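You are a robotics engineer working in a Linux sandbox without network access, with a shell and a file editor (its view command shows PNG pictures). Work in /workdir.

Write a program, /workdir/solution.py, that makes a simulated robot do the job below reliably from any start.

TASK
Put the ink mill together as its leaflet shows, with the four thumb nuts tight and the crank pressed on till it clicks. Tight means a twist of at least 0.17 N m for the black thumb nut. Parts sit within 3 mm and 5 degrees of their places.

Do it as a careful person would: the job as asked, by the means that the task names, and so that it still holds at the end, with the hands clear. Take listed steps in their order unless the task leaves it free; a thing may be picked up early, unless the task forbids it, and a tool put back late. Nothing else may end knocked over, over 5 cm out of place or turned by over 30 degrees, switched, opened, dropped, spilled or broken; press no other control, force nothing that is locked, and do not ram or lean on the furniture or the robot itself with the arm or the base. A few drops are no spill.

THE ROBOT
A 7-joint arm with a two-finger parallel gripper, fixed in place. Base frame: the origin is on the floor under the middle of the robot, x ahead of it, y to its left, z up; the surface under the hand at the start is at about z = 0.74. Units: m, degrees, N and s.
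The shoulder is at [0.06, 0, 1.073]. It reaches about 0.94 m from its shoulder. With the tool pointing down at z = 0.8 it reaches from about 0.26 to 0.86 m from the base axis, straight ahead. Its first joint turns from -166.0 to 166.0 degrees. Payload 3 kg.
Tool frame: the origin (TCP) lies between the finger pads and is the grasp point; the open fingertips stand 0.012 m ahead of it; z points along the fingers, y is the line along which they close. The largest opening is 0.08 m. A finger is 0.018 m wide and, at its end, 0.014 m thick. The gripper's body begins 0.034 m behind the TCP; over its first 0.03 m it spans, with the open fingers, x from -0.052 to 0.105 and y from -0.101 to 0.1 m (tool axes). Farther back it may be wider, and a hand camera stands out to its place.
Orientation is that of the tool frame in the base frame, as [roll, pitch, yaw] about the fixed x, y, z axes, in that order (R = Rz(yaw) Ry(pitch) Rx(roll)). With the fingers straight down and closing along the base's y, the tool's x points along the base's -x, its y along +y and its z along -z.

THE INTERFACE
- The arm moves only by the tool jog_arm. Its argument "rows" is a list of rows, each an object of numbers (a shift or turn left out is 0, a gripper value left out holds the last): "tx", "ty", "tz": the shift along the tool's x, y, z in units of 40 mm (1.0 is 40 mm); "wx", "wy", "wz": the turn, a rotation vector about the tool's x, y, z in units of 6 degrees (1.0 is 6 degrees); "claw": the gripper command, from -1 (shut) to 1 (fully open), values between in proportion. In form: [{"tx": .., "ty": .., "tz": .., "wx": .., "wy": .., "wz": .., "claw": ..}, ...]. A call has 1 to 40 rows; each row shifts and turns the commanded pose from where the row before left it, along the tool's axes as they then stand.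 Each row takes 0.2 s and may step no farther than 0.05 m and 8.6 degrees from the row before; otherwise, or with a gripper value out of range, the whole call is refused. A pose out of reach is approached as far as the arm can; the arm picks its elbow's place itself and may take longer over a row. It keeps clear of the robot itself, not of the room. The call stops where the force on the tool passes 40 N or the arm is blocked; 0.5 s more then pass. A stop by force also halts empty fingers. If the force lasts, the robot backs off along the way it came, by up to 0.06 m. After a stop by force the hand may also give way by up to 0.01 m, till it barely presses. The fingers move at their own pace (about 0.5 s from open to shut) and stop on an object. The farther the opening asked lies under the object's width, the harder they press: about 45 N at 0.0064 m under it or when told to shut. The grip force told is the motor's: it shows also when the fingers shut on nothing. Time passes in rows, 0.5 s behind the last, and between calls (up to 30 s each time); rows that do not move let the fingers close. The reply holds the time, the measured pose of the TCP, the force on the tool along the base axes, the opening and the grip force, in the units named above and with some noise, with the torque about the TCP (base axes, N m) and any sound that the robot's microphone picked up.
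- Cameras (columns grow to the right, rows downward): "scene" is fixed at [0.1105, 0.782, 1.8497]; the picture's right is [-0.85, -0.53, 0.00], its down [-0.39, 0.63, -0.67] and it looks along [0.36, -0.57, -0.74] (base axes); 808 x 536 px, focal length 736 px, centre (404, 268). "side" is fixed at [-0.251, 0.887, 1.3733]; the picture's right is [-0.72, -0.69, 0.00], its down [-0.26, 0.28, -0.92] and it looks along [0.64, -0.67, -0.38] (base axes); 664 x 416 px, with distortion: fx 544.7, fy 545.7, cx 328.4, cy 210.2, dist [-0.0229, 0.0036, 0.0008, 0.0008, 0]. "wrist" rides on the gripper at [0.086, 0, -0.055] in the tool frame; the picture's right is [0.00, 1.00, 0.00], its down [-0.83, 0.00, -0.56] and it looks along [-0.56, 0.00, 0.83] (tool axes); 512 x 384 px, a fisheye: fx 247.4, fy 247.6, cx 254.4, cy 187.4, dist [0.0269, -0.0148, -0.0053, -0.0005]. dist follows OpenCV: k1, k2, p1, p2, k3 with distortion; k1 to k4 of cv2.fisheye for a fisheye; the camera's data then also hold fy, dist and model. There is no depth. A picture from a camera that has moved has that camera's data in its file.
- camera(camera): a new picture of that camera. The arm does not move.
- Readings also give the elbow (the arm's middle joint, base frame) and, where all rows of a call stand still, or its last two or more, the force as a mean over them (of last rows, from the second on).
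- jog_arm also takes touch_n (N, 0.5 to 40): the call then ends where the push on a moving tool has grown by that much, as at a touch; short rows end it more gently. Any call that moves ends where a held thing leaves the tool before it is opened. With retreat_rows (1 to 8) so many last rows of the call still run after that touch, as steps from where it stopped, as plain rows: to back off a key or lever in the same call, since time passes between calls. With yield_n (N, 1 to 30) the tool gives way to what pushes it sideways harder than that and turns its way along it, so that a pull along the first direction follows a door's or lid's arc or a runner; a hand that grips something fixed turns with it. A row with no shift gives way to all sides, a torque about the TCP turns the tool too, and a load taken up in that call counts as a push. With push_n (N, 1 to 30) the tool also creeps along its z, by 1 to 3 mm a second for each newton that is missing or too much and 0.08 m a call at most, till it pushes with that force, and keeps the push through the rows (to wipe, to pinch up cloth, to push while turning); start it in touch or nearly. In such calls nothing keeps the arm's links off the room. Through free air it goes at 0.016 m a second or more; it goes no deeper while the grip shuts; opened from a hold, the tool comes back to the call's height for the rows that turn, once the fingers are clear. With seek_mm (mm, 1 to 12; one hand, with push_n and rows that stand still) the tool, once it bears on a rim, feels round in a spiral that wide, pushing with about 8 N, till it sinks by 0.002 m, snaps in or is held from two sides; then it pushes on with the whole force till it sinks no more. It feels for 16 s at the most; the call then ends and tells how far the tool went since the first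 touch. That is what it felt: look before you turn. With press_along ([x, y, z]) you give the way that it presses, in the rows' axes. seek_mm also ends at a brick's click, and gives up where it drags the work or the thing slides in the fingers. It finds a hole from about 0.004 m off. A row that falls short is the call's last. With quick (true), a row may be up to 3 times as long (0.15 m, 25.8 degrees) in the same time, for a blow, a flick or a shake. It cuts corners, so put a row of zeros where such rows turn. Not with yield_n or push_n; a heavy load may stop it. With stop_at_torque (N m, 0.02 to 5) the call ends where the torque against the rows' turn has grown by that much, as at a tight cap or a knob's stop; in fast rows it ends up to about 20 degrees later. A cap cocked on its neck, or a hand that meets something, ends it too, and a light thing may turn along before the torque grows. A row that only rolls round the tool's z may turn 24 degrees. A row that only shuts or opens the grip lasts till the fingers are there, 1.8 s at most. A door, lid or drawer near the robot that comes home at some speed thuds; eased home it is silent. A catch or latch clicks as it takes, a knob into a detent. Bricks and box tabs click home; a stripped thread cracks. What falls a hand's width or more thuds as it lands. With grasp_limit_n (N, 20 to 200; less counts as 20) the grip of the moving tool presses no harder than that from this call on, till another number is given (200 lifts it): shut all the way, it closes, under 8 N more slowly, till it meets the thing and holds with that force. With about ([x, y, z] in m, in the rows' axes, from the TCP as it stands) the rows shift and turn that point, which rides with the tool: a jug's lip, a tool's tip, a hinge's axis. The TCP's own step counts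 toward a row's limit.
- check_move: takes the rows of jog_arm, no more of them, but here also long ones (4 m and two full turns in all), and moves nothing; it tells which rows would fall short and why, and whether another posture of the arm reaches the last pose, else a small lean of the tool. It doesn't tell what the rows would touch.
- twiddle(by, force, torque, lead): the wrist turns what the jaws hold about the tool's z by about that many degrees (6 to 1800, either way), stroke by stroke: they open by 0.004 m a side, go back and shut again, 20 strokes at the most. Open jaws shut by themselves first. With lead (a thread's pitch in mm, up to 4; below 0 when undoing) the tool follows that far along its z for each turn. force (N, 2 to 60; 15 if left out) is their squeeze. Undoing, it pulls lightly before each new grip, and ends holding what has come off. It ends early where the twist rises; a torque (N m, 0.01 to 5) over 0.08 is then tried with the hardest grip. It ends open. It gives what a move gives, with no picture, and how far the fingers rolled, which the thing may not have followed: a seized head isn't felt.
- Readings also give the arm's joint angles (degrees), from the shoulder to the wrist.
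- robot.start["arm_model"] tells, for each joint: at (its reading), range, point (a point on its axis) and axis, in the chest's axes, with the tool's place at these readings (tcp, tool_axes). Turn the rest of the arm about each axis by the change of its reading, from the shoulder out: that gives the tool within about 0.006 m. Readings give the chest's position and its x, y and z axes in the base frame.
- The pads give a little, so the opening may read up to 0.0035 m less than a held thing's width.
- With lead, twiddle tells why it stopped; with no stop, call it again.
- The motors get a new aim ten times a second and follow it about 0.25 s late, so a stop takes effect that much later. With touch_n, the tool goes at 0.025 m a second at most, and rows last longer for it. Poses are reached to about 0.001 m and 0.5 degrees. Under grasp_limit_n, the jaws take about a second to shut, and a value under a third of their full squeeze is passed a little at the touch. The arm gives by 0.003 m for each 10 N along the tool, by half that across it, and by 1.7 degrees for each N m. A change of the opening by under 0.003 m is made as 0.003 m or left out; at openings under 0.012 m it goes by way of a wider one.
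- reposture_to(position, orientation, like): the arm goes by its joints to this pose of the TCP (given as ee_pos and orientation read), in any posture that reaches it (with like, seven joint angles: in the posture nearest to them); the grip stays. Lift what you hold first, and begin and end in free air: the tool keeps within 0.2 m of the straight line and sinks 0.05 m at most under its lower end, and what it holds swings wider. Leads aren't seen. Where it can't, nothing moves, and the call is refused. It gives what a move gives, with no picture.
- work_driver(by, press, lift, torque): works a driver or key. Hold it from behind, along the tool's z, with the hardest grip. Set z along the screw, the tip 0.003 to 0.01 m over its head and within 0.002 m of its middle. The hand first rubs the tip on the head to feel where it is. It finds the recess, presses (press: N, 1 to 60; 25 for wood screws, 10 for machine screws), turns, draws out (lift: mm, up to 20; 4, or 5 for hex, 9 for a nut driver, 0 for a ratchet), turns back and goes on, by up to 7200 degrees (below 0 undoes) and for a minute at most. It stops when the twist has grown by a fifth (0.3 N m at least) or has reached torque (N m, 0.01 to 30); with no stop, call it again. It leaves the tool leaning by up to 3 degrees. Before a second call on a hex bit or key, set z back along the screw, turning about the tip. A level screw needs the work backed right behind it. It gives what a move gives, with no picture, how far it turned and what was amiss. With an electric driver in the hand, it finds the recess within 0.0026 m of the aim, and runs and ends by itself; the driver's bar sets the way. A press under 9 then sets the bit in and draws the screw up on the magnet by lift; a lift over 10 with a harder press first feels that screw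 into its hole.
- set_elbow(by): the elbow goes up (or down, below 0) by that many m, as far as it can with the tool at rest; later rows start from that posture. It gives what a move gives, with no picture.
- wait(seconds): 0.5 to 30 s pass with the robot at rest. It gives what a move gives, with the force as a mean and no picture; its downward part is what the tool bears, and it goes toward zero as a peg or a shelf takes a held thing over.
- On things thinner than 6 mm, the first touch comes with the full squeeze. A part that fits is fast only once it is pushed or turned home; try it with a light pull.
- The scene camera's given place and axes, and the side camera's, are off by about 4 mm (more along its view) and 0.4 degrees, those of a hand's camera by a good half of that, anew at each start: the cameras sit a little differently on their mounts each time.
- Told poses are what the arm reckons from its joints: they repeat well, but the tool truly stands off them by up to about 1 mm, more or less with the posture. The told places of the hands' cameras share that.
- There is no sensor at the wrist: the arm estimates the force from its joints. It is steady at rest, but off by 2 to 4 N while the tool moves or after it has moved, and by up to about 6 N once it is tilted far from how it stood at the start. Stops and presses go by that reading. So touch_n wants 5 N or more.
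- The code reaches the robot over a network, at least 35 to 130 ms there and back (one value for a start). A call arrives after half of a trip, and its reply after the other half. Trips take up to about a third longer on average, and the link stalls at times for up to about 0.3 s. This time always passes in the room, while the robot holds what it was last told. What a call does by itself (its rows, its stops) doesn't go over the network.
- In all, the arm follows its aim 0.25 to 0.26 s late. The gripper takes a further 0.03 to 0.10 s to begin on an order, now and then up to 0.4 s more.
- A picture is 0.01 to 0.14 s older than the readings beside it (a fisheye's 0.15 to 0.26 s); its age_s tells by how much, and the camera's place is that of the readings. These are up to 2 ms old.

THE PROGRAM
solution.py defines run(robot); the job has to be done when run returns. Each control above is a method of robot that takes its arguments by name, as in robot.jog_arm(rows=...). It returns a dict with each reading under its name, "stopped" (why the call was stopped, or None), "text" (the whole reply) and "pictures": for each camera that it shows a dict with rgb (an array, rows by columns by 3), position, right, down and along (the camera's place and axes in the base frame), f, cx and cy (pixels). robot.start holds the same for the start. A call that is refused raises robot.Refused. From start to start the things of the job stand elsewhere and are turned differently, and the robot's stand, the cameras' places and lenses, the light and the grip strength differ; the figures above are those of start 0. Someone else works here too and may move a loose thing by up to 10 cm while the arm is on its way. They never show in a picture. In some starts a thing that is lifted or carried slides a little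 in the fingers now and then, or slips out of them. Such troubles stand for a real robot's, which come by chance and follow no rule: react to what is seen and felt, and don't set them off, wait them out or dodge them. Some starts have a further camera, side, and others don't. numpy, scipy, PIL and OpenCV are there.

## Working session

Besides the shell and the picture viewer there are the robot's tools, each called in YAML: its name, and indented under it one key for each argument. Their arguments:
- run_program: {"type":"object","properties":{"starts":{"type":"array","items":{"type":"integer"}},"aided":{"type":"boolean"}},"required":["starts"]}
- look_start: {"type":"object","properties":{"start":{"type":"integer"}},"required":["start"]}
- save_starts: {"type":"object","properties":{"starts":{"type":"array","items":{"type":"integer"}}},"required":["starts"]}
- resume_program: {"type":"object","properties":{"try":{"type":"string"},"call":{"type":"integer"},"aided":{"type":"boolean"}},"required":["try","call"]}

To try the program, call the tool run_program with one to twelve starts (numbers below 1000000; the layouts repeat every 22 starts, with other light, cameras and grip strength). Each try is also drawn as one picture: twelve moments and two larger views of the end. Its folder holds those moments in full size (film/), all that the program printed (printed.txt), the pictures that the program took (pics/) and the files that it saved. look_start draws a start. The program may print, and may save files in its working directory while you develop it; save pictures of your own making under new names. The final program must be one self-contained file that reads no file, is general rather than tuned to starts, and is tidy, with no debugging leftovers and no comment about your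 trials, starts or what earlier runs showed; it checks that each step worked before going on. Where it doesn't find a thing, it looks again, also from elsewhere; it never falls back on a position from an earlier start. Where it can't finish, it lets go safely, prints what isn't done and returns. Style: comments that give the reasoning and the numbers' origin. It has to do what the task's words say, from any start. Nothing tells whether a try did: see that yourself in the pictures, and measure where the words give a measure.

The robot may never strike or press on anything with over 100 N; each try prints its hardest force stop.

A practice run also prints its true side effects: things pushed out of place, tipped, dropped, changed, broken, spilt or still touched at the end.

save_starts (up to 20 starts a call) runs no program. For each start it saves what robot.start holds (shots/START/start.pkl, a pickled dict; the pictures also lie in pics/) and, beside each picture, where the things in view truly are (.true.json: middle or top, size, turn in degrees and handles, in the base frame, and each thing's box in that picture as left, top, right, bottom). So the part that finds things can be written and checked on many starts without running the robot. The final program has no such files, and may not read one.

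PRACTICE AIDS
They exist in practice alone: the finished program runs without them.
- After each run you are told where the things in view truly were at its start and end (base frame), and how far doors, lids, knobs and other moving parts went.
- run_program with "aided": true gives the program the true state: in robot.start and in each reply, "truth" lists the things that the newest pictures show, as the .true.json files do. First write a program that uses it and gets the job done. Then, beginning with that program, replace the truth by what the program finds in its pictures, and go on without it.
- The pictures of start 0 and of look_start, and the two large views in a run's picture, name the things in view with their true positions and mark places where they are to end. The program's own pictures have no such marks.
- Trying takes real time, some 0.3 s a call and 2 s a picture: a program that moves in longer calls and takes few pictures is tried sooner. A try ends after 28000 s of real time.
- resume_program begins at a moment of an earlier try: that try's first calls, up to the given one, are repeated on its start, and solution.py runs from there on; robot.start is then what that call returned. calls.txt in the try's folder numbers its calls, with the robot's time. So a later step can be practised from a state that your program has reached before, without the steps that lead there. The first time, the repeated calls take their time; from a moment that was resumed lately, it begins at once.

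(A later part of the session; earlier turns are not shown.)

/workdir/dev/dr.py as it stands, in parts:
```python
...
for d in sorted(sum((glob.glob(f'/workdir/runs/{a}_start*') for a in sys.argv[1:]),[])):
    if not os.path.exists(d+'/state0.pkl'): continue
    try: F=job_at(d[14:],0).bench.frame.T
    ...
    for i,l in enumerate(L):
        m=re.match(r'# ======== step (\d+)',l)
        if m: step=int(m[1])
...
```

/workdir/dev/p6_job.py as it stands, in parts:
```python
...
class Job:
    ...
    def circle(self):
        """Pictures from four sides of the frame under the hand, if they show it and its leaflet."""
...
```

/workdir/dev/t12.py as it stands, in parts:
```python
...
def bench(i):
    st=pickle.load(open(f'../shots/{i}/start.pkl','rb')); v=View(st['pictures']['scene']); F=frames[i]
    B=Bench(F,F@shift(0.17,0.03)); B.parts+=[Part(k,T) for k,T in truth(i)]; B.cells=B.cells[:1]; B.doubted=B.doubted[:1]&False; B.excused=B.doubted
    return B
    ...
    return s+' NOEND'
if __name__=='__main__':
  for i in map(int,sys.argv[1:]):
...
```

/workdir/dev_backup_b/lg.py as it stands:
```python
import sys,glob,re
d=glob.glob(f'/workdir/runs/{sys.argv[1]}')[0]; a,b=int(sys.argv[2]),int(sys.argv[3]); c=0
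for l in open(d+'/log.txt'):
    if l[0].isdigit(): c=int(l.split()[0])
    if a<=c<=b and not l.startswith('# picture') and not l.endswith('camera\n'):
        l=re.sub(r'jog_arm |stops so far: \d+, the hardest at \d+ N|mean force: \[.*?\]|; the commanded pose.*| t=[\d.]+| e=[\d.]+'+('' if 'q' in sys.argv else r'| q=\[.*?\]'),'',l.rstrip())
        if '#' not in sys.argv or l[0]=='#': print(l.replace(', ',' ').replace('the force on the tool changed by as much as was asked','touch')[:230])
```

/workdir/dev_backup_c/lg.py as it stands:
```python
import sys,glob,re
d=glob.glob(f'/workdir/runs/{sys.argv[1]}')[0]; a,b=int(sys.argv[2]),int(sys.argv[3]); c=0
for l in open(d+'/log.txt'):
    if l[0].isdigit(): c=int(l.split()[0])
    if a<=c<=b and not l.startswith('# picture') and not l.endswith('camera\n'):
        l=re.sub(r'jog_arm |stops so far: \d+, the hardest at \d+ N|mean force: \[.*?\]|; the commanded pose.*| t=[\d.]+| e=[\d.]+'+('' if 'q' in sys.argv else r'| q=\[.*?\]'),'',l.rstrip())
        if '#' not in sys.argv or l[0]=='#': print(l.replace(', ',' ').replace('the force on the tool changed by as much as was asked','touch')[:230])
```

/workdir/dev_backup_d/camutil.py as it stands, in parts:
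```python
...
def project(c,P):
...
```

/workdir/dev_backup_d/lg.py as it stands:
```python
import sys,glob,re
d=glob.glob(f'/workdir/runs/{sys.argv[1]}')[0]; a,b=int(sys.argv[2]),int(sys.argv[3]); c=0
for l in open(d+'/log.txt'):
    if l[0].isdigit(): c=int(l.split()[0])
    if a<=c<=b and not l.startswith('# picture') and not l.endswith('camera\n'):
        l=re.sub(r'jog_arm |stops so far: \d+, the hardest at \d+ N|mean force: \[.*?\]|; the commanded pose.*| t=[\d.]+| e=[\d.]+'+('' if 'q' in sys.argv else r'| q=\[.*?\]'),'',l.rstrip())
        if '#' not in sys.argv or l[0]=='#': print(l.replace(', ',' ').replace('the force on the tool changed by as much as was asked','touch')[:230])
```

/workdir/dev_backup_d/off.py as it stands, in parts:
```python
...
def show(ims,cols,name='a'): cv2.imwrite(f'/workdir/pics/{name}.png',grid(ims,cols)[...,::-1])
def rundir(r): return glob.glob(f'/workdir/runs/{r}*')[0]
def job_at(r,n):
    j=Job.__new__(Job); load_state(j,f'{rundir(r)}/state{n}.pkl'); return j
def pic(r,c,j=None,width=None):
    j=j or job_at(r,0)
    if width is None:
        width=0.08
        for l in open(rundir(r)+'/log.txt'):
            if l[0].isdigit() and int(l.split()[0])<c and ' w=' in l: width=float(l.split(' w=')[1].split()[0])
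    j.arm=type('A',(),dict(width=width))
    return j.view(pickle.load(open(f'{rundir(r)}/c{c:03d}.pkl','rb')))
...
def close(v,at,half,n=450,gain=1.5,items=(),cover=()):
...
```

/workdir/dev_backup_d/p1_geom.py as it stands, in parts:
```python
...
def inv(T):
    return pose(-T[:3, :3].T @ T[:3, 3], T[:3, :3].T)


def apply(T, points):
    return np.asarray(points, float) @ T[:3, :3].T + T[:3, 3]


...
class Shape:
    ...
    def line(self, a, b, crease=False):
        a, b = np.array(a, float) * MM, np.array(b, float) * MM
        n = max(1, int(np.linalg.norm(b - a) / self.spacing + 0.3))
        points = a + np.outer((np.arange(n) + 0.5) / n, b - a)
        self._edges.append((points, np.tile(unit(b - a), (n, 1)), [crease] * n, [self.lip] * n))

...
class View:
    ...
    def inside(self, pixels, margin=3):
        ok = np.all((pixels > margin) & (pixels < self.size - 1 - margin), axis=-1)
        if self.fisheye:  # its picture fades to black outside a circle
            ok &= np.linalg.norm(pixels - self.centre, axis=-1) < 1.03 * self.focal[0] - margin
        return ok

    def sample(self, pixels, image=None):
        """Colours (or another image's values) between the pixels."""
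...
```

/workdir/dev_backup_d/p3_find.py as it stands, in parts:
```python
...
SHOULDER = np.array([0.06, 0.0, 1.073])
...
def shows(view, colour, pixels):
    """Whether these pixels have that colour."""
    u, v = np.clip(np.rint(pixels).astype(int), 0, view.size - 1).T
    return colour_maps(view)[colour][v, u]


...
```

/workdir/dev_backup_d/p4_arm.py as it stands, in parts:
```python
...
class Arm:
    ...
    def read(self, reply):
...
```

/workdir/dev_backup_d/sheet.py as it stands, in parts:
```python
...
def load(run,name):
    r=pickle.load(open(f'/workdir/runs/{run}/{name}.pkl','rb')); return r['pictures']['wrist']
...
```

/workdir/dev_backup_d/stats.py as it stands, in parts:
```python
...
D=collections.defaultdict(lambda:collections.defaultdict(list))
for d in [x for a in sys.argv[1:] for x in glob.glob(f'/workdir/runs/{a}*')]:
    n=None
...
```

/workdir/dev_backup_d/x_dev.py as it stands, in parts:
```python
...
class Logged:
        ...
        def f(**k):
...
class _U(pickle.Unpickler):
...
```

run_program:
  starts: [54,55,56,57,60,61,62,65]

```text
start 54: the program ran to its end; ended at 755 s after 318 calls; force stops 0; side effects: none; picture: runs/027_start54/film.png
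truly, at the start (base frame, m): blue catch dish middle [0.381, 0.287, 0.748], turned -178.0 degrees; brass bearing block middle [0.517, 0.361, 0.751], turned 105.0 degrees; brass bearing block middle [0.31, 0.836, 0.751], turned -62.0 degrees; brass bearing block middle [0.264, 0.553, 0.751], turned -25.0 degrees; brass bearing block middle [0.32, 0.495, 0.751], turned 125.0 degrees; brass bearing block middle [0.292, 0.372, 0.751], turned -58.0 degrees; brass bearing block middle [0.162, 0.711, 0.751], turned -58.0 degrees; white roller middle [0.62, 0.391, 0.764], turned -124.0 degrees; white roller middle [0.691, 0.493, 0.764], turned -124.0 degrees; grey drive roller middle [0.66, 0.435, 0.764], turned 55.0 degrees; cap bar middle [0.294, 0.642, 0.751], turned -46.0 degrees; cap bar middle [0.12, 0.802, 0.751], turned 150.0 degrees; copper hopper middle [0.489, 0.697, 0.758], turned -44.0 degrees; red gear guard middle [0.83, 0.411, 0.777], turned -24.0 degrees; black thumb nut middle [0.18, 0.647, 0.748], turned 26.0 degrees; black thumb nut middle [0.348, 0.744, 0.748], turned -131.0 degrees
truly, at the end (base frame, m): blue catch dish middle [0.459, 0.502, 0.76], turned 134.0 degrees; brass bearing block middle [0.498, 0.464, 0.797], turned 135.0 degrees; brass bearing block middle [0.323, 0.376, 0.751], turned -42.0 degrees; brass bearing block middle [0.244, 0.582, 0.747], turned 103.0 degrees; brass bearing block middle [0.55, 0.516, 0.797], turned -45.0 degrees; brass bearing block middle [0.523, 0.541, 0.759], turned 74.0 degrees; brass bearing block middle [0.524, 0.49, 0.797], turned -45.0 degrees; white roller middle [0.62, 0.391, 0.764], turned -124.0 degrees; white roller middle [0.691, 0.493, 0.764], turned -124.0 degrees; grey drive roller middle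 [0.66, 0.435, 0.764], turned 55.0 degrees; cap bar middle [0.289, 0.647, 0.751], turned -52.0 degrees; cap bar middle [0.12, 0.802, 0.751], turned 150.0 degrees; copper hopper middle [0.489, 0.697, 0.758], turned -44.0 degrees; red gear guard middle [0.83, 0.411, 0.777], turned -24.0 degrees; black thumb nut middle [0.18, 0.647, 0.748], turned 26.0 degrees; black thumb nut middle [0.348, 0.744, 0.748], turned -131.0 degrees
FAILED 3 bearing block: it doesn't go in

start 55: the program ran to its end; ended at 667 s after 305 calls; force stops 0; side effects: none; picture: runs/027_start55/film.png
truly, at the start (base frame, m): blue catch dish middle [0.481, -0.565, 0.748], turned -145.0 degrees; brass bearing block middle [0.578, -0.318, 0.751], turned 104.0 degrees; brass bearing block middle [0.586, 0.021, 0.751], turned 95.0 degrees; brass bearing block middle [0.639, 0.149, 0.751], turned 69.0 degrees; brass bearing block middle [0.709, 0.165, 0.751], turned 130.0 degrees; brass bearing block middle [0.804, -0.227, 0.751], turned 132.0 degrees; brass bearing block middle [0.482, -0.014, 0.751], turned 178.0 degrees; white roller middle [0.641, -0.432, 0.764], turned -178.0 degrees; white roller middle [0.765, -0.429, 0.764], turned -178.0 degrees; grey drive roller middle [0.701, -0.438, 0.764], turned 1.0 degrees; cap bar middle [0.409, 0.124, 0.751], turned 55.0 degrees; cap bar middle [0.835, 0.11, 0.751], turned 178.0 degrees; copper hopper middle [0.778, -0.089, 0.758], turned -72.0 degrees; red gear guard middle [0.749, -0.563, 0.777], turned -86.0 degrees; black thumb nut middle [0.651, -0.017, 0.748], turned 168.0 degrees; black thumb nut middle [0.704, 0.063, 0.748], turned -70.0 degrees
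truly, at the end (base frame, m): blue catch dish middle [0.63, -0.22, 0.76], turned -90.0 degrees; brass bearing block middle [0.667, -0.166, 0.797], turned 90.0 degrees; brass bearing block middle [0.704, -0.166, 0.797], turned 90.0 degrees; brass bearing block middle [0.704, -0.274, 0.797], turned -90.0 degrees; brass bearing block middle [0.63, -0.274, 0.797], turned 90.0 degrees; brass bearing block middle [0.63, -0.166, 0.797], turned 90.0 degrees; brass bearing block middle [0.668, -0.274, 0.797], turned 90.0 degrees; white roller middle [0.704, -0.213, 0.802], turned -180.0 degrees; white roller middle [0.631, -0.212, 0.802], turned -180.0 degrees; grey drive roller middle [0.667, -0.221, 0.802], turned 0.0 degrees; cap bar middle [0.46, -0.231, 0.751], turned 85.0 degrees; cap bar middle [0.667, -0.273, 0.819], turned 90.0 degrees; copper hopper middle [0.778, -0.089, 0.758], turned -72.0 degrees; red gear guard middle [0.749, -0.563, 0.777], turned -86.0 degrees; black thumb nut middle [0.651, -0.017, 0.748], turned 168.0 degrees; black thumb nut middle [0.704, 0.063, 0.748], turned -70.0 degrees
FAILED 10 cap bar: it doesn't go in

start 56: the program ran to its end; ended at 1038 s after 530 calls; force stops 0; side effects: none; picture: runs/027_start56/film.png
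truly, at the start (base frame, m): blue catch dish middle [0.851, -0.298, 0.748], turned -120.0 degrees; brass bearing block middle [0.638, -0.022, 0.751], turned -80.0 degrees; brass bearing block middle [0.428, 0.364, 0.751], turned 128.0 degrees; brass bearing block middle [0.465, 0.235, 0.751], turned -59.0 degrees; brass bearing block middle [0.829, -0.085, 0.751], turned -147.0 degrees; brass bearing block middle [0.586, 0.32, 0.751], turned -85.0 degrees; brass bearing block middle [0.651, 0.217, 0.751], turned 10.0 degrees; white roller middle [0.634, -0.128, 0.764], turned 172.0 degrees; white roller middle [0.756, -0.145, 0.764], turned 172.0 degrees; grey drive roller middle [0.691, -0.144, 0.764], turned -9.0 degrees; cap bar middle [0.494, 0.131, 0.751], turned -94.0 degrees; cap bar middle [0.642, 0.48, 0.751], turned -55.0 degrees; copper hopper middle [0.709, 0.284, 0.758], turned -86.0 degrees; red gear guard middle [0.618, -0.299, 0.777], turned -95.0 degrees; black thumb nut middle [0.408, 0.185, 0.748], turned 89.0 degrees; black thumb nut middle [0.736, 0.399, 0.748], turned 69.0 degrees
truly, at the end (base frame, m): blue catch dish middle [0.629, 0.079, 0.76], turned 91.0 degrees; brass bearing block middle [0.63, 0.134, 0.797], turned 90.0 degrees; brass bearing block middle [0.704, 0.027, 0.797], turned -90.0 degrees; brass bearing block middle [0.667, 0.026, 0.797], turned -90.0 degrees; brass bearing block middle [0.667, 0.135, 0.797], turned 90.0 degrees; brass bearing block middle [0.63, 0.026, 0.797], turned 90.0 degrees; brass bearing block middle [0.704, 0.135, 0.797], turned -90.0 degrees; white roller middle [0.63, 0.087, 0.802], turned -180.0 degrees; white roller middle [0.704, 0.089, 0.802], turned -180.0 degrees; grey drive roller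 middle [0.667, 0.08, 0.802], turned 0.0 degrees; cap bar middle [0.666, 0.026, 0.819], turned 90.0 degrees; cap bar middle [0.688, 0.108, 0.831], turned -83.0 degrees; copper hopper middle [0.709, 0.284, 0.758], turned -86.0 degrees; red gear guard middle [0.618, -0.299, 0.777], turned -95.0 degrees; black thumb nut middle [0.408, 0.185, 0.748], turned 89.0 degrees; black thumb nut middle [0.736, 0.399, 0.748], turned 69.0 degrees
FAILED 11 cap bar: none is to be seen

start 57: the program ran to its end; ended at 901 s after 487 calls; force stops 0; side effects: none; picture: runs/027_start57/film.png
truly, at the start (base frame, m): blue catch dish middle [0.546, -0.34, 0.748], turned 140.0 degrees; brass bearing block middle [0.506, -0.231, 0.751], turned -7.0 degrees; brass bearing block middle [0.705, 0.161, 0.751], turned 39.0 degrees; brass bearing block middle [0.589, 0.021, 0.751], turned -141.0 degrees; brass bearing block middle [0.575, 0.255, 0.751], turned -35.0 degrees; brass bearing block middle [0.416, 0.233, 0.751], turned -173.0 degrees; brass bearing block middle [0.793, -0.173, 0.751], turned 116.0 degrees; white roller middle [0.668, -0.333, 0.764], turned -167.0 degrees; white roller middle [0.789, -0.305, 0.764], turned -167.0 degrees; grey drive roller middle [0.727, -0.327, 0.764], turned 12.0 degrees; cap bar middle [0.661, 0.065, 0.751], turned -179.0 degrees; cap bar middle [0.457, 0.084, 0.751], turned -99.0 degrees; copper hopper middle [0.783, 0.094, 0.758], turned -86.0 degrees; red gear guard middle [0.797, -0.485, 0.777], turned -123.0 degrees; black thumb nut middle [0.799, -0.074, 0.748], turned -94.0 degrees; black thumb nut middle [0.473, -0.021, 0.748], turned 142.0 degrees
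truly, at the end (base frame, m): blue catch dish middle [0.63, -0.121, 0.76], turned -90.0 degrees; brass bearing block middle [0.63, -0.066, 0.797], turned 90.0 degrees; brass bearing block middle [0.667, -0.174, 0.797], turned -90.0 degrees; brass bearing block middle [0.704, -0.066, 0.797], turned -90.0 degrees; brass bearing block middle [0.63, -0.174, 0.797], turned -90.0 degrees; brass bearing block middle [0.704, -0.174, 0.797], turned 90.0 degrees; brass bearing block middle [0.667, -0.066, 0.797], turned 90.0 degrees; white roller middle [0.704, -0.113, 0.802], turned -180.0 degrees; white roller middle [0.63, -0.113, 0.802], turned 180.0 degrees; grey drive roller middle [0.667, -0.12, 0.802], turned 0.0 degrees; cap bar middle [0.668, -0.174, 0.819], turned -90.0 degrees; cap bar middle [0.653, -0.138, 0.831], turned -87.0 degrees; copper hopper middle [0.783, 0.094, 0.758], turned -86.0 degrees; red gear guard middle [0.797, -0.485, 0.777], turned -123.0 degrees; black thumb nut middle [0.799, -0.074, 0.748], turned -94.0 degrees; black thumb nut middle [0.473, -0.021, 0.748], turned 142.0 degrees
FAILED 11 cap bar: none is to be seen

start 60: the program ran to its end; ended at 1189 s after 576 calls; force stops 10, the hardest at 101 N; side effects: none; picture: runs/027_start60/film.png
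truly, at the start (base frame, m): blue catch dish middle [0.047, -0.54, 0.748], turned 174.0 degrees; brass bearing block middle [0.404, -0.688, 0.751], turned -93.0 degrees; brass bearing block middle [0.391, -0.399, 0.751], turned -147.0 degrees; brass bearing block middle [0.701, -0.231, 0.751], turned 134.0 degrees; brass bearing block middle [0.38, -0.247, 0.751], turned -18.0 degrees; brass bearing block middle [0.586, -0.299, 0.751], turned 175.0 degrees; brass bearing block middle [0.556, -0.338, 0.751], turned 72.0 degrees; white roller middle [0.208, -0.665, 0.764], turned 141.0 degrees; white roller middle [0.303, -0.744, 0.764], turned 141.0 degrees; grey drive roller middle [0.248, -0.709, 0.764], turned -40.0 degrees; cap bar middle [0.272, -0.401, 0.751], turned -3.0 degrees; cap bar middle [0.565, -0.396, 0.751], turned -50.0 degrees; copper hopper middle [0.705, -0.463, 0.758], turned -101.0 degrees; red gear guard middle [0.147, -0.838, 0.777], turned -138.0 degrees; black thumb nut middle [0.436, -0.214, 0.748], turned 22.0 degrees; black thumb nut middle [0.483, -0.128, 0.748], turned 139.0 degrees
truly, at the end (base frame, m): blue catch dish middle [0.36, -0.53, 0.76], turned 46.0 degrees; brass bearing block middle [0.425, -0.518, 0.797], turned -135.0 degrees; brass bearing block middle [0.375, -0.621, 0.797], turned 45.0 degrees; brass bearing block middle [0.399, -0.492, 0.797], turned 45.0 degrees; brass bearing block middle [0.348, -0.595, 0.797], turned 45.0 degrees; brass bearing block middle [0.322, -0.569, 0.797], turned -135.0 degrees; brass bearing block middle [0.451, -0.544, 0.797], turned 45.0 degrees; white roller middle [0.419, -0.577, 0.802], turned 135.0 degrees; white roller middle [0.367, -0.525, 0.802], turned 135.0 degrees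; grey drive roller middle [0.387, -0.556, 0.802], turned -45.0 degrees; cap bar middle [0.425, -0.519, 0.819], turned -135.0 degrees; cap bar middle [0.348, -0.595, 0.819], turned -135.0 degrees; copper hopper middle [0.705, -0.463, 0.758], turned -101.0 degrees; red gear guard middle [0.147, -0.838, 0.777], turned -138.0 degrees; black thumb nut middle [0.436, -0.214, 0.748], turned 22.0 degrees; black thumb nut middle [0.483, -0.128, 0.748], turned 139.0 degrees
FAILED 11 cap bar: none is to be seen

start 61: the program ran to its end; ended at 622 s after 321 calls; force stops 0; side effects: none; picture: runs/027_start61/film.png
truly, at the start (base frame, m): blue catch dish middle [0.677, 0.093, 0.748], turned 120.0 degrees; brass bearing block middle [0.488, 0.422, 0.751], turned 105.0 degrees; brass bearing block middle [0.636, 0.178, 0.751], turned -30.0 degrees; brass bearing block middle [0.474, 0.705, 0.751], turned -17.0 degrees; brass bearing block middle [0.303, 0.411, 0.751], turned 38.0 degrees; brass bearing block middle [0.534, 0.233, 0.751], turned 148.0 degrees; brass bearing block middle [0.468, 0.496, 0.751], turned -157.0 degrees; white roller middle [0.754, 0.229, 0.764], turned -126.0 degrees; white roller middle [0.829, 0.328, 0.764], turned -126.0 degrees; grey drive roller middle [0.796, 0.272, 0.764], turned 53.0 degrees; cap bar middle [0.45, 0.771, 0.751], turned 114.0 degrees; cap bar middle [0.387, 0.563, 0.751], turned -32.0 degrees; copper hopper middle [0.568, 0.569, 0.758], turned 80.0 degrees; red gear guard middle [0.926, 0.191, 0.777], turned -21.0 degrees; black thumb nut middle [0.275, 0.615, 0.748], turned 110.0 degrees; black thumb nut middle [0.456, 0.641, 0.748], turned 47.0 degrees
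truly, at the end (base frame, m): blue catch dish middle [0.6, 0.36, 0.76], turned 135.0 degrees; brass bearing block middle [0.589, 0.425, 0.797], turned 135.0 degrees; brass bearing block middle [0.666, 0.348, 0.797], turned -45.0 degrees; brass bearing block middle [0.563, 0.399, 0.797], turned -45.0 degrees; brass bearing block middle [0.639, 0.322, 0.797], turned -45.0 degrees; brass bearing block middle [0.692, 0.375, 0.797], turned 135.0 degrees; brass bearing block middle [0.616, 0.451, 0.797], turned 135.0 degrees; white roller middle [0.649, 0.418, 0.802], turned -135.0 degrees; white roller middle [0.597, 0.366, 0.802], turned -135.0 degrees; grey drive roller middle [0.627, 0.386, 0.802], turned 45.0 degrees; cap bar middle [0.696, 0.071, 0.751], turned 113.0 degrees; cap bar middle [0.665, 0.349, 0.819], turned 135.0 degrees; copper hopper middle [0.568, 0.569, 0.758], turned 80.0 degrees; red gear guard middle [0.926, 0.191, 0.777], turned -21.0 degrees; black thumb nut middle [0.275, 0.615, 0.748], turned 110.0 degrees; black thumb nut middle [0.456, 0.641, 0.748], turned 47.0 degrees
FAILED 10 cap bar: it doesn't go in

start 62: the program ran to its end; ended at 730 s after 355 calls; force stops 1, the hardest at 40 N; side effects: none; picture: runs/027_start62/film.png
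truly, at the start (base frame, m): blue catch dish middle [0.628, -0.673, 0.748], turned -45.0 degrees; brass bearing block middle [0.62, 0.053, 0.751], turned -46.0 degrees; brass bearing block middle [0.648, 0.106, 0.751], turned -48.0 degrees; brass bearing block middle [0.843, 0.124, 0.751], turned 110.0 degrees; brass bearing block middle [0.365, -0.098, 0.751], turned 67.0 degrees; brass bearing block middle [0.671, -0.002, 0.751], turned 168.0 degrees; brass bearing block middle [0.571, 0.176, 0.751], turned 23.0 degrees; white roller middle [0.601, -0.395, 0.764], turned 159.0 degrees; white roller middle [0.717, -0.44, 0.764], turned 159.0 degrees; grey drive roller middle [0.654, -0.424, 0.764], turned -22.0 degrees; cap bar middle [0.445, -0.306, 0.751], turned 126.0 degrees; cap bar middle [0.569, -0.018, 0.751], turned -176.0 degrees; copper hopper middle [0.741, -0.015, 0.758], turned -89.0 degrees; red gear guard middle [0.74, -0.549, 0.777], turned -96.0 degrees; black thumb nut middle [0.629, -0.072, 0.748], turned 149.0 degrees; black thumb nut middle [0.402, -0.027, 0.748], turned 35.0 degrees
truly, at the end (base frame, m): blue catch dish middle [0.629, -0.22, 0.76], turned 89.0 degrees; brass bearing block middle [0.667, -0.274, 0.797], turned -90.0 degrees; brass bearing block middle [0.63, -0.274, 0.797], turned -90.0 degrees; brass bearing block middle [0.63, -0.166, 0.797], turned 90.0 degrees; brass bearing block middle [0.667, -0.166, 0.797], turned -90.0 degrees; brass bearing block middle [0.704, -0.166, 0.797], turned 90.0 degrees; brass bearing block middle [0.704, -0.274, 0.797], turned -91.0 degrees; white roller middle [0.63, -0.213, 0.802], turned -180.0 degrees; white roller middle [0.705, -0.213, 0.802], turned -180.0 degrees; grey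 drive roller middle [0.667, -0.219, 0.802], turned 0.0 degrees; cap bar middle [0.667, -0.166, 0.819], turned 90.0 degrees; cap bar middle [0.667, -0.274, 0.819], turned -90.0 degrees; copper hopper middle [0.741, -0.015, 0.758], turned -89.0 degrees; red gear guard middle [0.74, -0.549, 0.777], turned -96.0 degrees; black thumb nut middle [0.457, -0.193, 0.748], turned 148.0 degrees; black thumb nut middle [0.601, -0.274, 0.835], turned -85.0 degrees
FAILED 12 thumb nut: it doesn't go in

start 65: the program ran to its end; ended at 983 s after 495 calls; force stops 0; side effects: none; picture: runs/027_start65/film.png
truly, at the start (base frame, m): blue catch dish middle [0.419, -0.277, 0.748], turned -112.0 degrees; brass bearing block middle [0.848, 0.081, 0.751], turned 57.0 degrees; brass bearing block middle [0.786, -0.292, 0.751], turned 160.0 degrees; brass bearing block middle [0.69, 0.153, 0.751], turned -169.0 degrees; brass bearing block middle [0.517, -0.076, 0.751], turned 14.0 degrees; brass bearing block middle [0.424, 0.066, 0.751], turned -131.0 degrees; brass bearing block middle [0.563, -0.049, 0.751], turned 67.0 degrees; white roller middle [0.631, -0.421, 0.764], turned -179.0 degrees; white roller middle [0.755, -0.419, 0.764], turned -179.0 degrees; grey drive roller middle [0.691, -0.428, 0.764], turned 0.0 degrees; cap bar middle [0.496, -0.176, 0.751], turned 94.0 degrees; cap bar middle [0.658, -0.012, 0.751], turned -44.0 degrees; copper hopper middle [0.788, 0.002, 0.758], turned -90.0 degrees; red gear guard middle [0.701, -0.605, 0.777], turned -65.0 degrees; black thumb nut middle [0.652, 0.162, 0.748], turned 177.0 degrees; black thumb nut middle [0.543, -0.226, 0.748], turned -101.0 degrees
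truly, at the end (base frame, m): blue catch dish middle [0.63, -0.221, 0.76], turned 90.0 degrees; brass bearing block middle [0.63, -0.274, 0.797], turned 90.0 degrees; brass bearing block middle [0.63, -0.166, 0.797], turned 90.0 degrees; brass bearing block middle [0.667, -0.166, 0.797], turned 90.0 degrees; brass bearing block middle [0.667, -0.274, 0.797], turned -90.0 degrees; brass bearing block middle [0.704, -0.166, 0.797], turned 90.0 degrees; brass bearing block middle [0.704, -0.274, 0.797], turned -90.0 degrees; white roller middle [0.705, -0.214, 0.802], turned 180.0 degrees; white roller middle [0.63, -0.214, 0.802], turned 180.0 degrees; grey drive roller middle [0.667, -0.221, 0.802], turned 0.0 degrees; cap bar middle [0.667, -0.166, 0.819], turned 89.0 degrees; cap bar middle [0.667, -0.274, 0.819], turned 90.0 degrees; copper hopper middle [0.788, 0.002, 0.758], turned -90.0 degrees; red gear guard middle [0.701, -0.605, 0.777], turned -65.0 degrees; black thumb nut middle [0.699, 0.001, 0.748], turned 176.0 degrees; black thumb nut middle [0.661, -0.319, 0.748], turned -134.0 degrees
FAILED 13 thumb nut: it doesn't go in
```

```bash
cd /workdir/dev; grep -n "passed its limit" ../runs/027_start60/log.txt | cut -c1-60,150-330 | head -12; for s in 54 55 56 57 60 61 62 65; do echo == $s; grep -E "INJECT|DONE (1[0-9]|[1-6])|FAILED|TROUBLE|MISS|# found|studied" ../runs/027_start$s/log.txt | awk '/INJECTED/{f=1} f' | awk '!($2=="found" && $0 ~ / 0\.[0-3][0-9]* \[/)' | cut -c3-80 | head -16; done
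```

```text
590:334 jog_arm ((rows 24)) t=742.7 p=[-0.0629, -0.7734, 0.812, 64, -60] stops so far: 1, the hardest at 40 N / stopped in row 18: the force on the tool passed its limit at 40 N (the readings are from after the stop); the commanded pose is n
594:338 jog_arm ((rows 23)) t=753.5 p=[-0.0689, -0.7784, 0.8, 59, -84] stops so far: 2, the hardest at 101 N / stopped in row 21: the force on the tool passed its limit at 101 N (the readings are from after the stop); the commanded pose is n
700:424 jog_arm ((rows 15)) t=904.2 p=[-0.062, -0.7908, 0.88 64, -22] stops so far: 3, the hardest at 101 N / stopped in row 14: the force on the tool passed its limit at 48 N (the readings are from after the stop); the commanded pose is now
704:428 jog_arm ((rows 18)) t=913.6 p=[-0.0622, -0.7838, 0.88, 69, -24] stops so far: 4, the hardest at 101 N / stopped in row 17: the force on the tool passed its limit at 40 N (the readings are from after the stop); the commanded pose is n
756:471 jog_arm ((rows 24)) t=989.8 p=[-0.0614, -0.7733, 0.812, 66, -53] stops so far: 5, the hardest at 101 N / stopped in row 17: the force on the tool passed its limit at 40 N (the readings are from after the stop); the commanded pose is 
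760:475 jog_arm ((rows 23)) t=1000.6 p=[-0.0737, -0.7692, 0.64, -84] stops so far: 6, the hardest at 101 N / stopped in row 20: the force on the tool passed its limit at 50 N (the readings are from after the stop); the commanded pose is now 
816:520 jog_arm ((rows 24)) t=1081.2 p=[-0.062, -0.7736, 0.8, 64, -51] stops so far: 7, the hardest at 101 N / stopped in row 17: the force on the tool passed its limit at 40 N (the readings are from after the stop); the commanded pose is no
820:524 jog_arm ((rows 23)) t=1091.8 p=[-0.0733, -0.7648, 0.6, 66, -77] stops so far: 8, the hardest at 101 N / stopped in row 20: the force on the tool passed its limit at 40 N (the readings are from after the stop); the commanded pose is n
874:568 jog_arm ((rows 24)) t=1169.5 p=[-0.0609, -0.7752, 0.16, 63, -53] stops so far: 9, the hardest at 101 N / stopped in row 17: the force on the tool passed its limit at 40 N (the readings are from after the stop); the commanded pose is 
878:572 jog_arm ((rows 23)) t=1180.4 p=[-0.0711, -0.7692, 0.5, 64, -81] stops so far: 10, the hardest at 101 N / stopped in row 20: the force on the tool passed its limit at 47 N (the readings are from after the stop); the commanded pose is 
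== 54
INJECTED drop bearing block [-30.7 61.8 150]
MISS it slipped out of the fingers
found bearing block 0.699 [-0.143 0.202 0.0129] 90
studied bearing block 0.451 180 [2.06e-11 -6.47e-11 -1]
found cap bar 0.86 [-0.0551 0.223 4.78e-05] 0
found bearing block 0.696 [-0.123 0.207 0.00773] 90
studied bearing block 0.574 90 [-3.24e-11 1 -4.83e-11]
TROUBLE it slipped out of the fingers
MISS it isn't where it was
found bearing block 0.925 [-0.191 0.123 -9.57e-05] 0
studied bearing block 0.815 0 [7.06e-12 4.73e-11 1]
TROUBLE it isn't where it was
DONE 1
INJECTED drop bearing block [-20.8 -43.5 150]
MISS it slipped out of the fingers
TROUBLE it slipped out of the fingers
== 55
INJECTED drop cap bar [-0.236 -52.3 133]
MISS it slipped out of the fingers
found cap bar 0.414 [-0.222 -0.581 0.00677] 90
TROUBLE it slipped out of the fingers
TROUBLE it doesn't go in
TROUBLE it doesn't go in
studied cap bar 0.837 0.255 [0.00301 0.00327 1]
TROUBLE it doesn't go in
TROUBLE it doesn't go in
FAILED 10 cap bar: it doesn't go in
studied cap bar 0.838 0 [-7.19e-11 -3.82e-10 1]
== 56
INJECTED drop cap bar [20.4 28.3 161]
MISS it slipped out of the fingers
TROUBLE it slipped out of the fingers
DONE 10
TROUBLE none is to be seen
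TROUBLE none is to be seen
TROUBLE none is to be seen
TROUBLE none is to be seen
TROUBLE none is to be seen
TROUBLE none is to be seen
FAILED 11 cap bar: none is to be seen
== 57
INJECTED drop cap bar [-13.3 -21.4 160]
MISS it slipped out of the fingers
TROUBLE it slipped out of the fingers
DONE 10
TROUBLE none is to be seen
found cap bar 0.437 [-0.0423 -0.576 0.00724] 90
TROUBLE none is to be seen
TROUBLE none is to be seen
studied cap bar 0.0454 16.4 [0.00713 0.282 0.959]
TROUBLE none is to be seen
TROUBLE none is to be seen
TROUBLE none is to be seen
FAILED 11 cap bar: none is to be seen
== 60
INJECTED drop cap bar [-54.4 -28.8 161]
MISS it slipped out of the fingers
found cap bar 0.753 [-0.0824 -0.0132 0.0383] 32
found cap bar 0.646 [-0.0972 0.014 0.0503] 85.7
studied cap bar 0.894 32 [-0.527 0.0627 0.848]
TROUBLE it slipped out of the fingers
studied cap bar 0.92 0 [9.71e-11 1.05e-10 1]
DONE 10
INJECTED drop cap bar [-0.16 54.1 133]
MISS it slipped out of the fingers
found cap bar 0.437 [-0.18 -0.566 0.000666] 0
found cap bar 0.575 [-0.0713 -0.576 0.00739] 90
studied cap bar 0.168 90 [1.16e-13 1 -2.16e-12]
TROUBLE it slipped out of the fingers
found cap bar 0.417 [-0.0939 -0.56 0.00742] 90
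found cap bar 0.449 [-0.188 -0.558 0.00746] 90
== 61
INJECTED drop cap bar [-0.583 -53.8 133]
MISS it slipped out of the fingers
studied cap bar 0.00718 17.3 [-0.0192 0.297 0.955]
TROUBLE it slipped out of the fingers
found cap bar 0.428 [0.203 0.595 -0.000596] 0
TROUBLE it doesn't go in
TROUBLE it doesn't go in
studied cap bar 0.871 0.27 [0.000938 0.00462 1]
TROUBLE it doesn't go in
TROUBLE it doesn't go in
FAILED 10 cap bar: it doesn't go in
studied cap bar 0.893 0 [-7.38e-11 2.05e-12 1]
== 62
INJECTED drop thumb nut [-65.3 -53.8 122]
MISS it slipped out of the fingers
found thumb nut 0.447 [-0.0575 -0.105 0.000103] 0
studied thumb nut 0.0138 0 [-9.89e-13 2.17e-11 1]
TROUBLE it slipped out of the fingers
TROUBLE it doesn't go in
TROUBLE it doesn't go in
studied thumb nut 0.978 0.207 [0.000933 -0.00349 1]
TROUBLE it doesn't go in
TROUBLE it doesn't go in
FAILED 12 thumb nut: it doesn't go in
studied thumb nut 0.895 0.393 [0.0053 0.00437 1]
== 65
INJECTED drop thumb nut [-65.7 -53.8 121]
MISS it slipped out of the fingers
found thumb nut 0.503 [-0.00647 -0.0989 0.016] 176
studied thumb nut 0.498 180 [3.14e-11 9.06e-12 -1]
TROUBLE it slipped out of the fingers
DONE 12
INJECTED drop thumb nut [66 54.3 148]
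MISS it slipped out of the fingers
found thumb nut 0.565 [0.154 0.0735 0.00446] 46.5
studied thumb nut 0.0549 39.5 [0.0266 0.635 0.772]
studied thumb nut 0.0433 90 [1.3e-13 1 2.29e-12]
studied thumb nut 0.244 43.5 [-0.0652 0.686 0.725]
TROUBLE it slipped out of the fingers
TROUBLE it doesn't go in
TROUBLE it doesn't go in
studied thumb nut 0.913 0.39 [-0.000244 -0.0068 1]
```

```bash
cd /workdir/dev; python lg.py 027_start60 329 341 | cut -c1-130; cat > t.py <<'E'
from off import *
r='027_start60'; j=job_at(r,11); B=j.bench
cs=[int(f[-7:-4]) for f in sorted(glob.glob(rundir(r)+'/c*.pkl'))]
cs=[c for c in cs if 325<c<345]; print(cs)
sc=cv2.imread(sorted(glob.glob(rundir(r)+'/film/*.png'))[0])[...,::-1]
show([cv2.resize(sc,(579,384))[:,:512]]+[pic(r,c,j).rgb for c in cs[-2:]],3)
E
python t.py
```

```text
330 ((rows 10)) p=[0.1823 -0.7345 0.9511] F=[-1.4 -0.2 -1.5] M=[0.01 -0.44 -0.09] w=0.08 g=0.0
# found cap bar 0.575 [-0.0713 -0.576 0.00739] 90
# found cap bar 0.299 [-0.567 0.136 0.00709] 90
332 ((rows 28)) p=[-0.0251 -0.7636 0.8046] F=[-0.5 0.6 -2.6] M=[-0.06 -0.26 -0.06] w=0.08 g=0.0
334 ((rows 24)) p=[-0.0629 -0.7734 0.8879] F=[-0.5 0.3 -1.1] M=[0.02 -0.27 -0.12] w=0.08 g=0.1  / stopped in row 18: the force on 
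335 ((rows 3)) p=[-0.0624 -0.7731 0.9267] F=[1.1 1.8 -3.4] M=[-0.01 -0.18 -0.2] w=0.08 g=0.0 
336 ((rows 12)) p=[-0.0274 -0.5432 1.1206] F=[-0.1 -0.1 -2.7] M=[0.08 -0.15 -0.11] w=0.08 g=0.1 
337 reposture_to ((position (-0.0263 -0.543 1.12)) (like (-99 0 0 105 0 70 -45)) (orientation (180 0 81))) p=[-0.0262 -0.5435 1.11
338 ((rows 23)) p=[-0.0689 -0.7784 0.8897] F=[1.6 2.5 -2.5] M=[-0.13 -0.08 -0.18] w=0.08 g=0.0  / stopped in row 21: the force on 
339 ((rows 4)) p=[-0.0685 -0.7768 0.9266] F=[4.2 6.0 -4.7] M=[-0.17 -0.07 0.02] w=0.08 g=0.0 
340 ((rows 12)) p=[-0.0297 -0.5436 1.1224] F=[0.1 -1.0 -1.6] M=[0.03 -0.18 -0.13] w=0.08 g=0.0 
341 reposture_to ((position (-0.0299 -0.543 1.12)) (like (-99.4 0 0 105 0 70 -45)) (orientation (180 0 80.6))) p=[-0.0294 -0.543 1
# identify ((0.168 90) (0.147 90))
# studied cap bar 0.168 90 [1.16e-13 1 -2.16e-12]
# TROUBLE it slipped out of the fingers
[327, 329, 331, 333, 343]
```

View /workdir/pics/a.png

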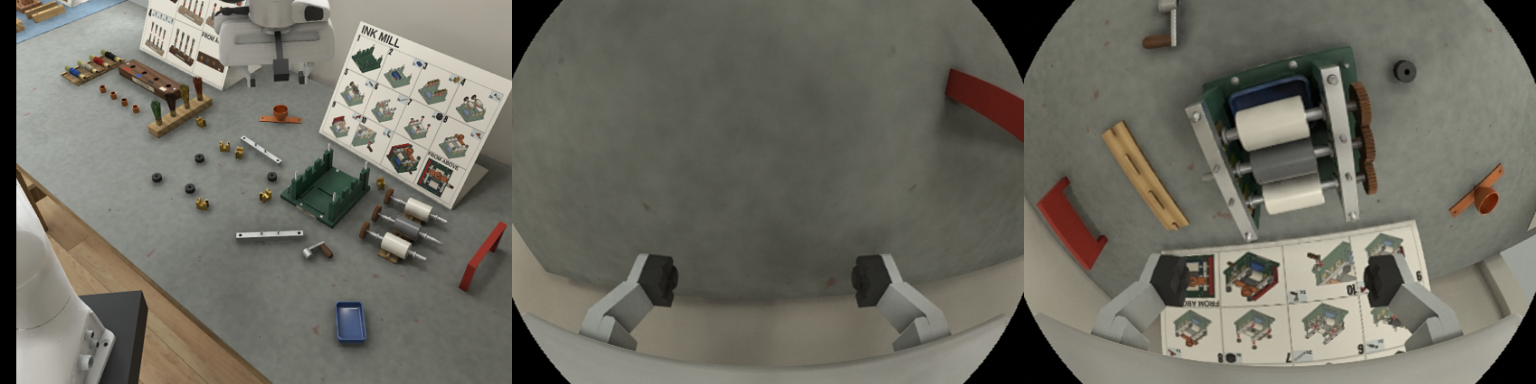

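```bash
cd /workdir/dev; cat > t.py <<'E'
from off import *
best={}
for d in sorted(glob.glob('/workdir/runs/02[0246]_start*')):
    if os.path.exists(d+'/state0.pkl'): best[int(d.split('start')[1])%22]=d[14:]
ims=[]
for k in sorted(best):
    r=best[k]
    j=job_at(r,0); F=j.bench.frame.T
    n0=_U(open(rundir(r)+'/state0.pkl','rb')).load()[1]
    cs=[c for c in (int(f[-7:-4]) for f in sorted(glob.glob(rundir(r)+'/c*.pkl'))) if c<=n0][-6:]
    g=np.mgrid[0.8:-0.8:-0.005,0.6:-0.6:-0.005].T[...,::-1]; P=apply(F,np.dstack([g,0*g[...,0]]))
    im=np.zeros((*g.shape[:2],3)); W=np.zeros(g.shape[:2])+1e-9
    for c in cs:
        v=pic(r,c,j); px=v.project(P); ok=v.inside(px)&shows(v,'open',px.reshape(-1,2)).reshape(W.shape)
        w=ok/np.linalg.norm(P-v.eye,axis=-1)**12; im+=v.sample(px)*w[...,None]; W+=w
    im=np.clip(im/W[...,None]*1.3,0,255).astype(np.uint8).copy()
    for y in (-0.5,0.5): cv2.line(im,(int((0.8-y)/0.005),0),(int((0.8-y)/0.005),8),(255,255,0))
    s=apply(inv(F),SHOULDER); cv2.circle(im,(int((0.8-s[1])/0.005),min(236,int((0.6-s[0])/0.005))),4,(255,0,0),-1)
    cv2.putText(im,f'{k} {r[4:]}',(2,20),0,0.4,(255,255,0),1); ims.append(im)
show(ims,5)
E
python t.py
```

```text
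Traceback (most recent call last):
  File "/workdir/dev/t.py", line 9, in <module>
    n0=_U(open(rundir(r)+'/state0.pkl','rb')).load()[1]
       ^^
NameError: name '_U' is not defined
```

View /workdir/pics/a.png

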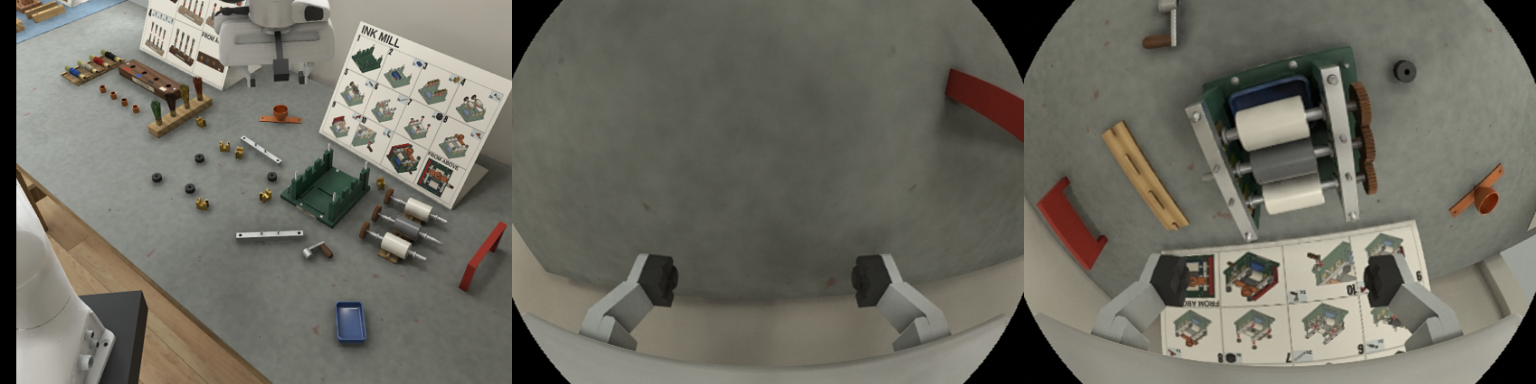

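```bash
cd /workdir/dev; sed -i 's/^from off import \*/from off import *\nfrom off import _U/' t.py; python t.py && echo ok
```

```text
Traceback (most recent call last):
  File "/workdir/dev/t.py", line 15, in <module>
    v=pic(r,c,j); px=v.project(P); ok=v.inside(px)&shows(v,'open',px.reshape(-1,2)).reshape(W.shape)
  File "/workdir/dev/off.py", line 20, in pic
    return j.view(pickle.load(open(f'{rundir(r)}/c{c:03d}.pkl','rb')))
                              ~~~~^^^^^^^^^^^^^^^^^^^^^^^^^^^^^^^^^^
FileNotFoundError: [Errno 2] No such file or directory: '/workdir/runs/026_start58/c001.pkl'
```

```bash
cd /workdir/dev; sed -i "s/int(f\[-7:-4\]) for f in sorted(glob.glob(rundir(r)+'\/c\*.pkl'))/int(f.split('\/c')[-1][:-4]) for f in sorted(glob.glob(rundir(r)+'\/c[0-9]*.pkl'))/" t.py; python t.py && echo ok
```

```text
ok
```

View /workdir/pics/a.png

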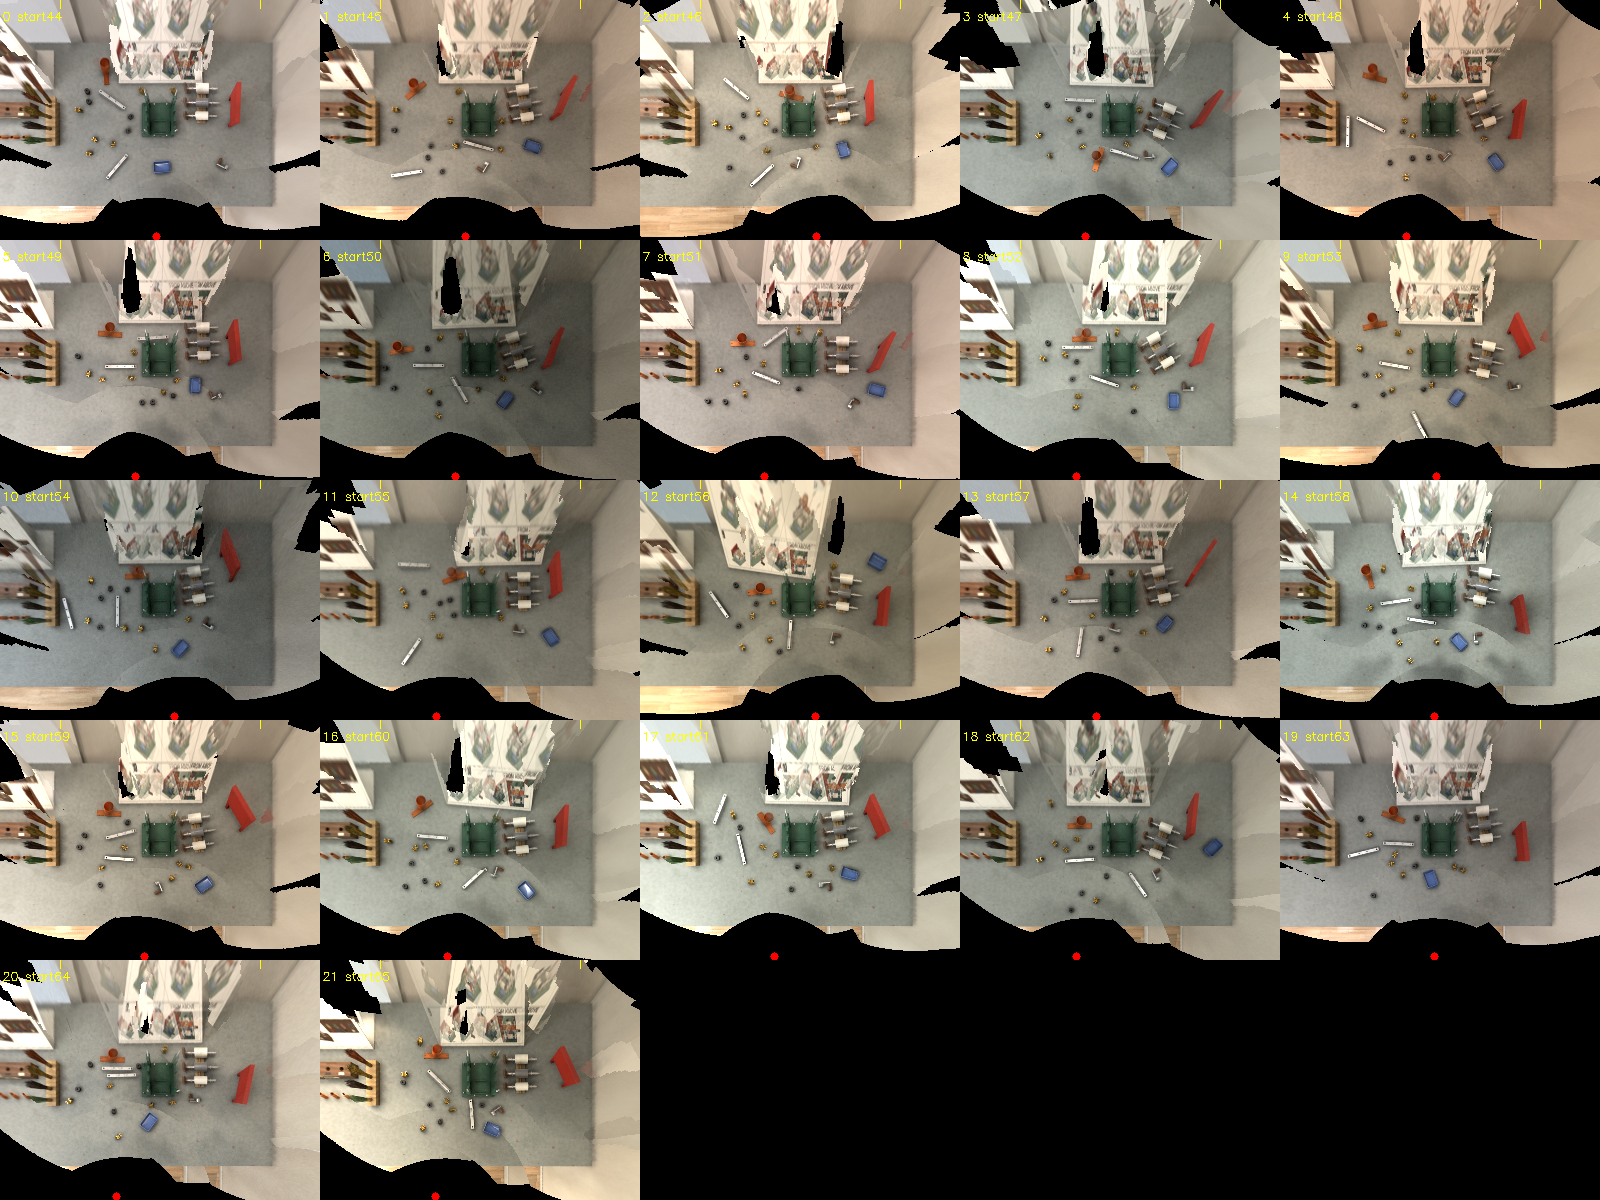

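```bash
cd /workdir/dev; cat > om.py <<'E'
from off import *
import re
def samples(runs):
    out=[]
    for d in sorted(sum((glob.glob(f'/workdir/runs/{a}*') for a in runs),[])):
        L=open(d+'/log.txt').read().split('\n'); step=0
        for i,l in enumerate(L):
            m=re.match(r'# ======== step (\d+)',l)
            if m: step=int(m[1])
            if 'INJECTED' in l:
                cs=[]
                for x in L[i:]:
                    if 'MISS' in x: break
                    if x.endswith(' camera'): cs.append(int(x.split()[0]))
                out.append((d[14:],step,cs))
    return out
if __name__=='__main__':
    ims=[]
    for r,n,cs in samples(sys.argv[1:]):
        j=job_at(r,n); F=j.bench.frame.T
        im=close(pic(r,cs[1],j),apply(F,(0,0,0.05)),0.13,300,1.3); cv2.putText(im,f'{r[4:]} {n} {len(cs)}',(2,12),0,0.45,(255,255,0),1); ims.append(im)
    show(ims,4)
E
python om.py 027 && echo ok
```

```text
ok
```

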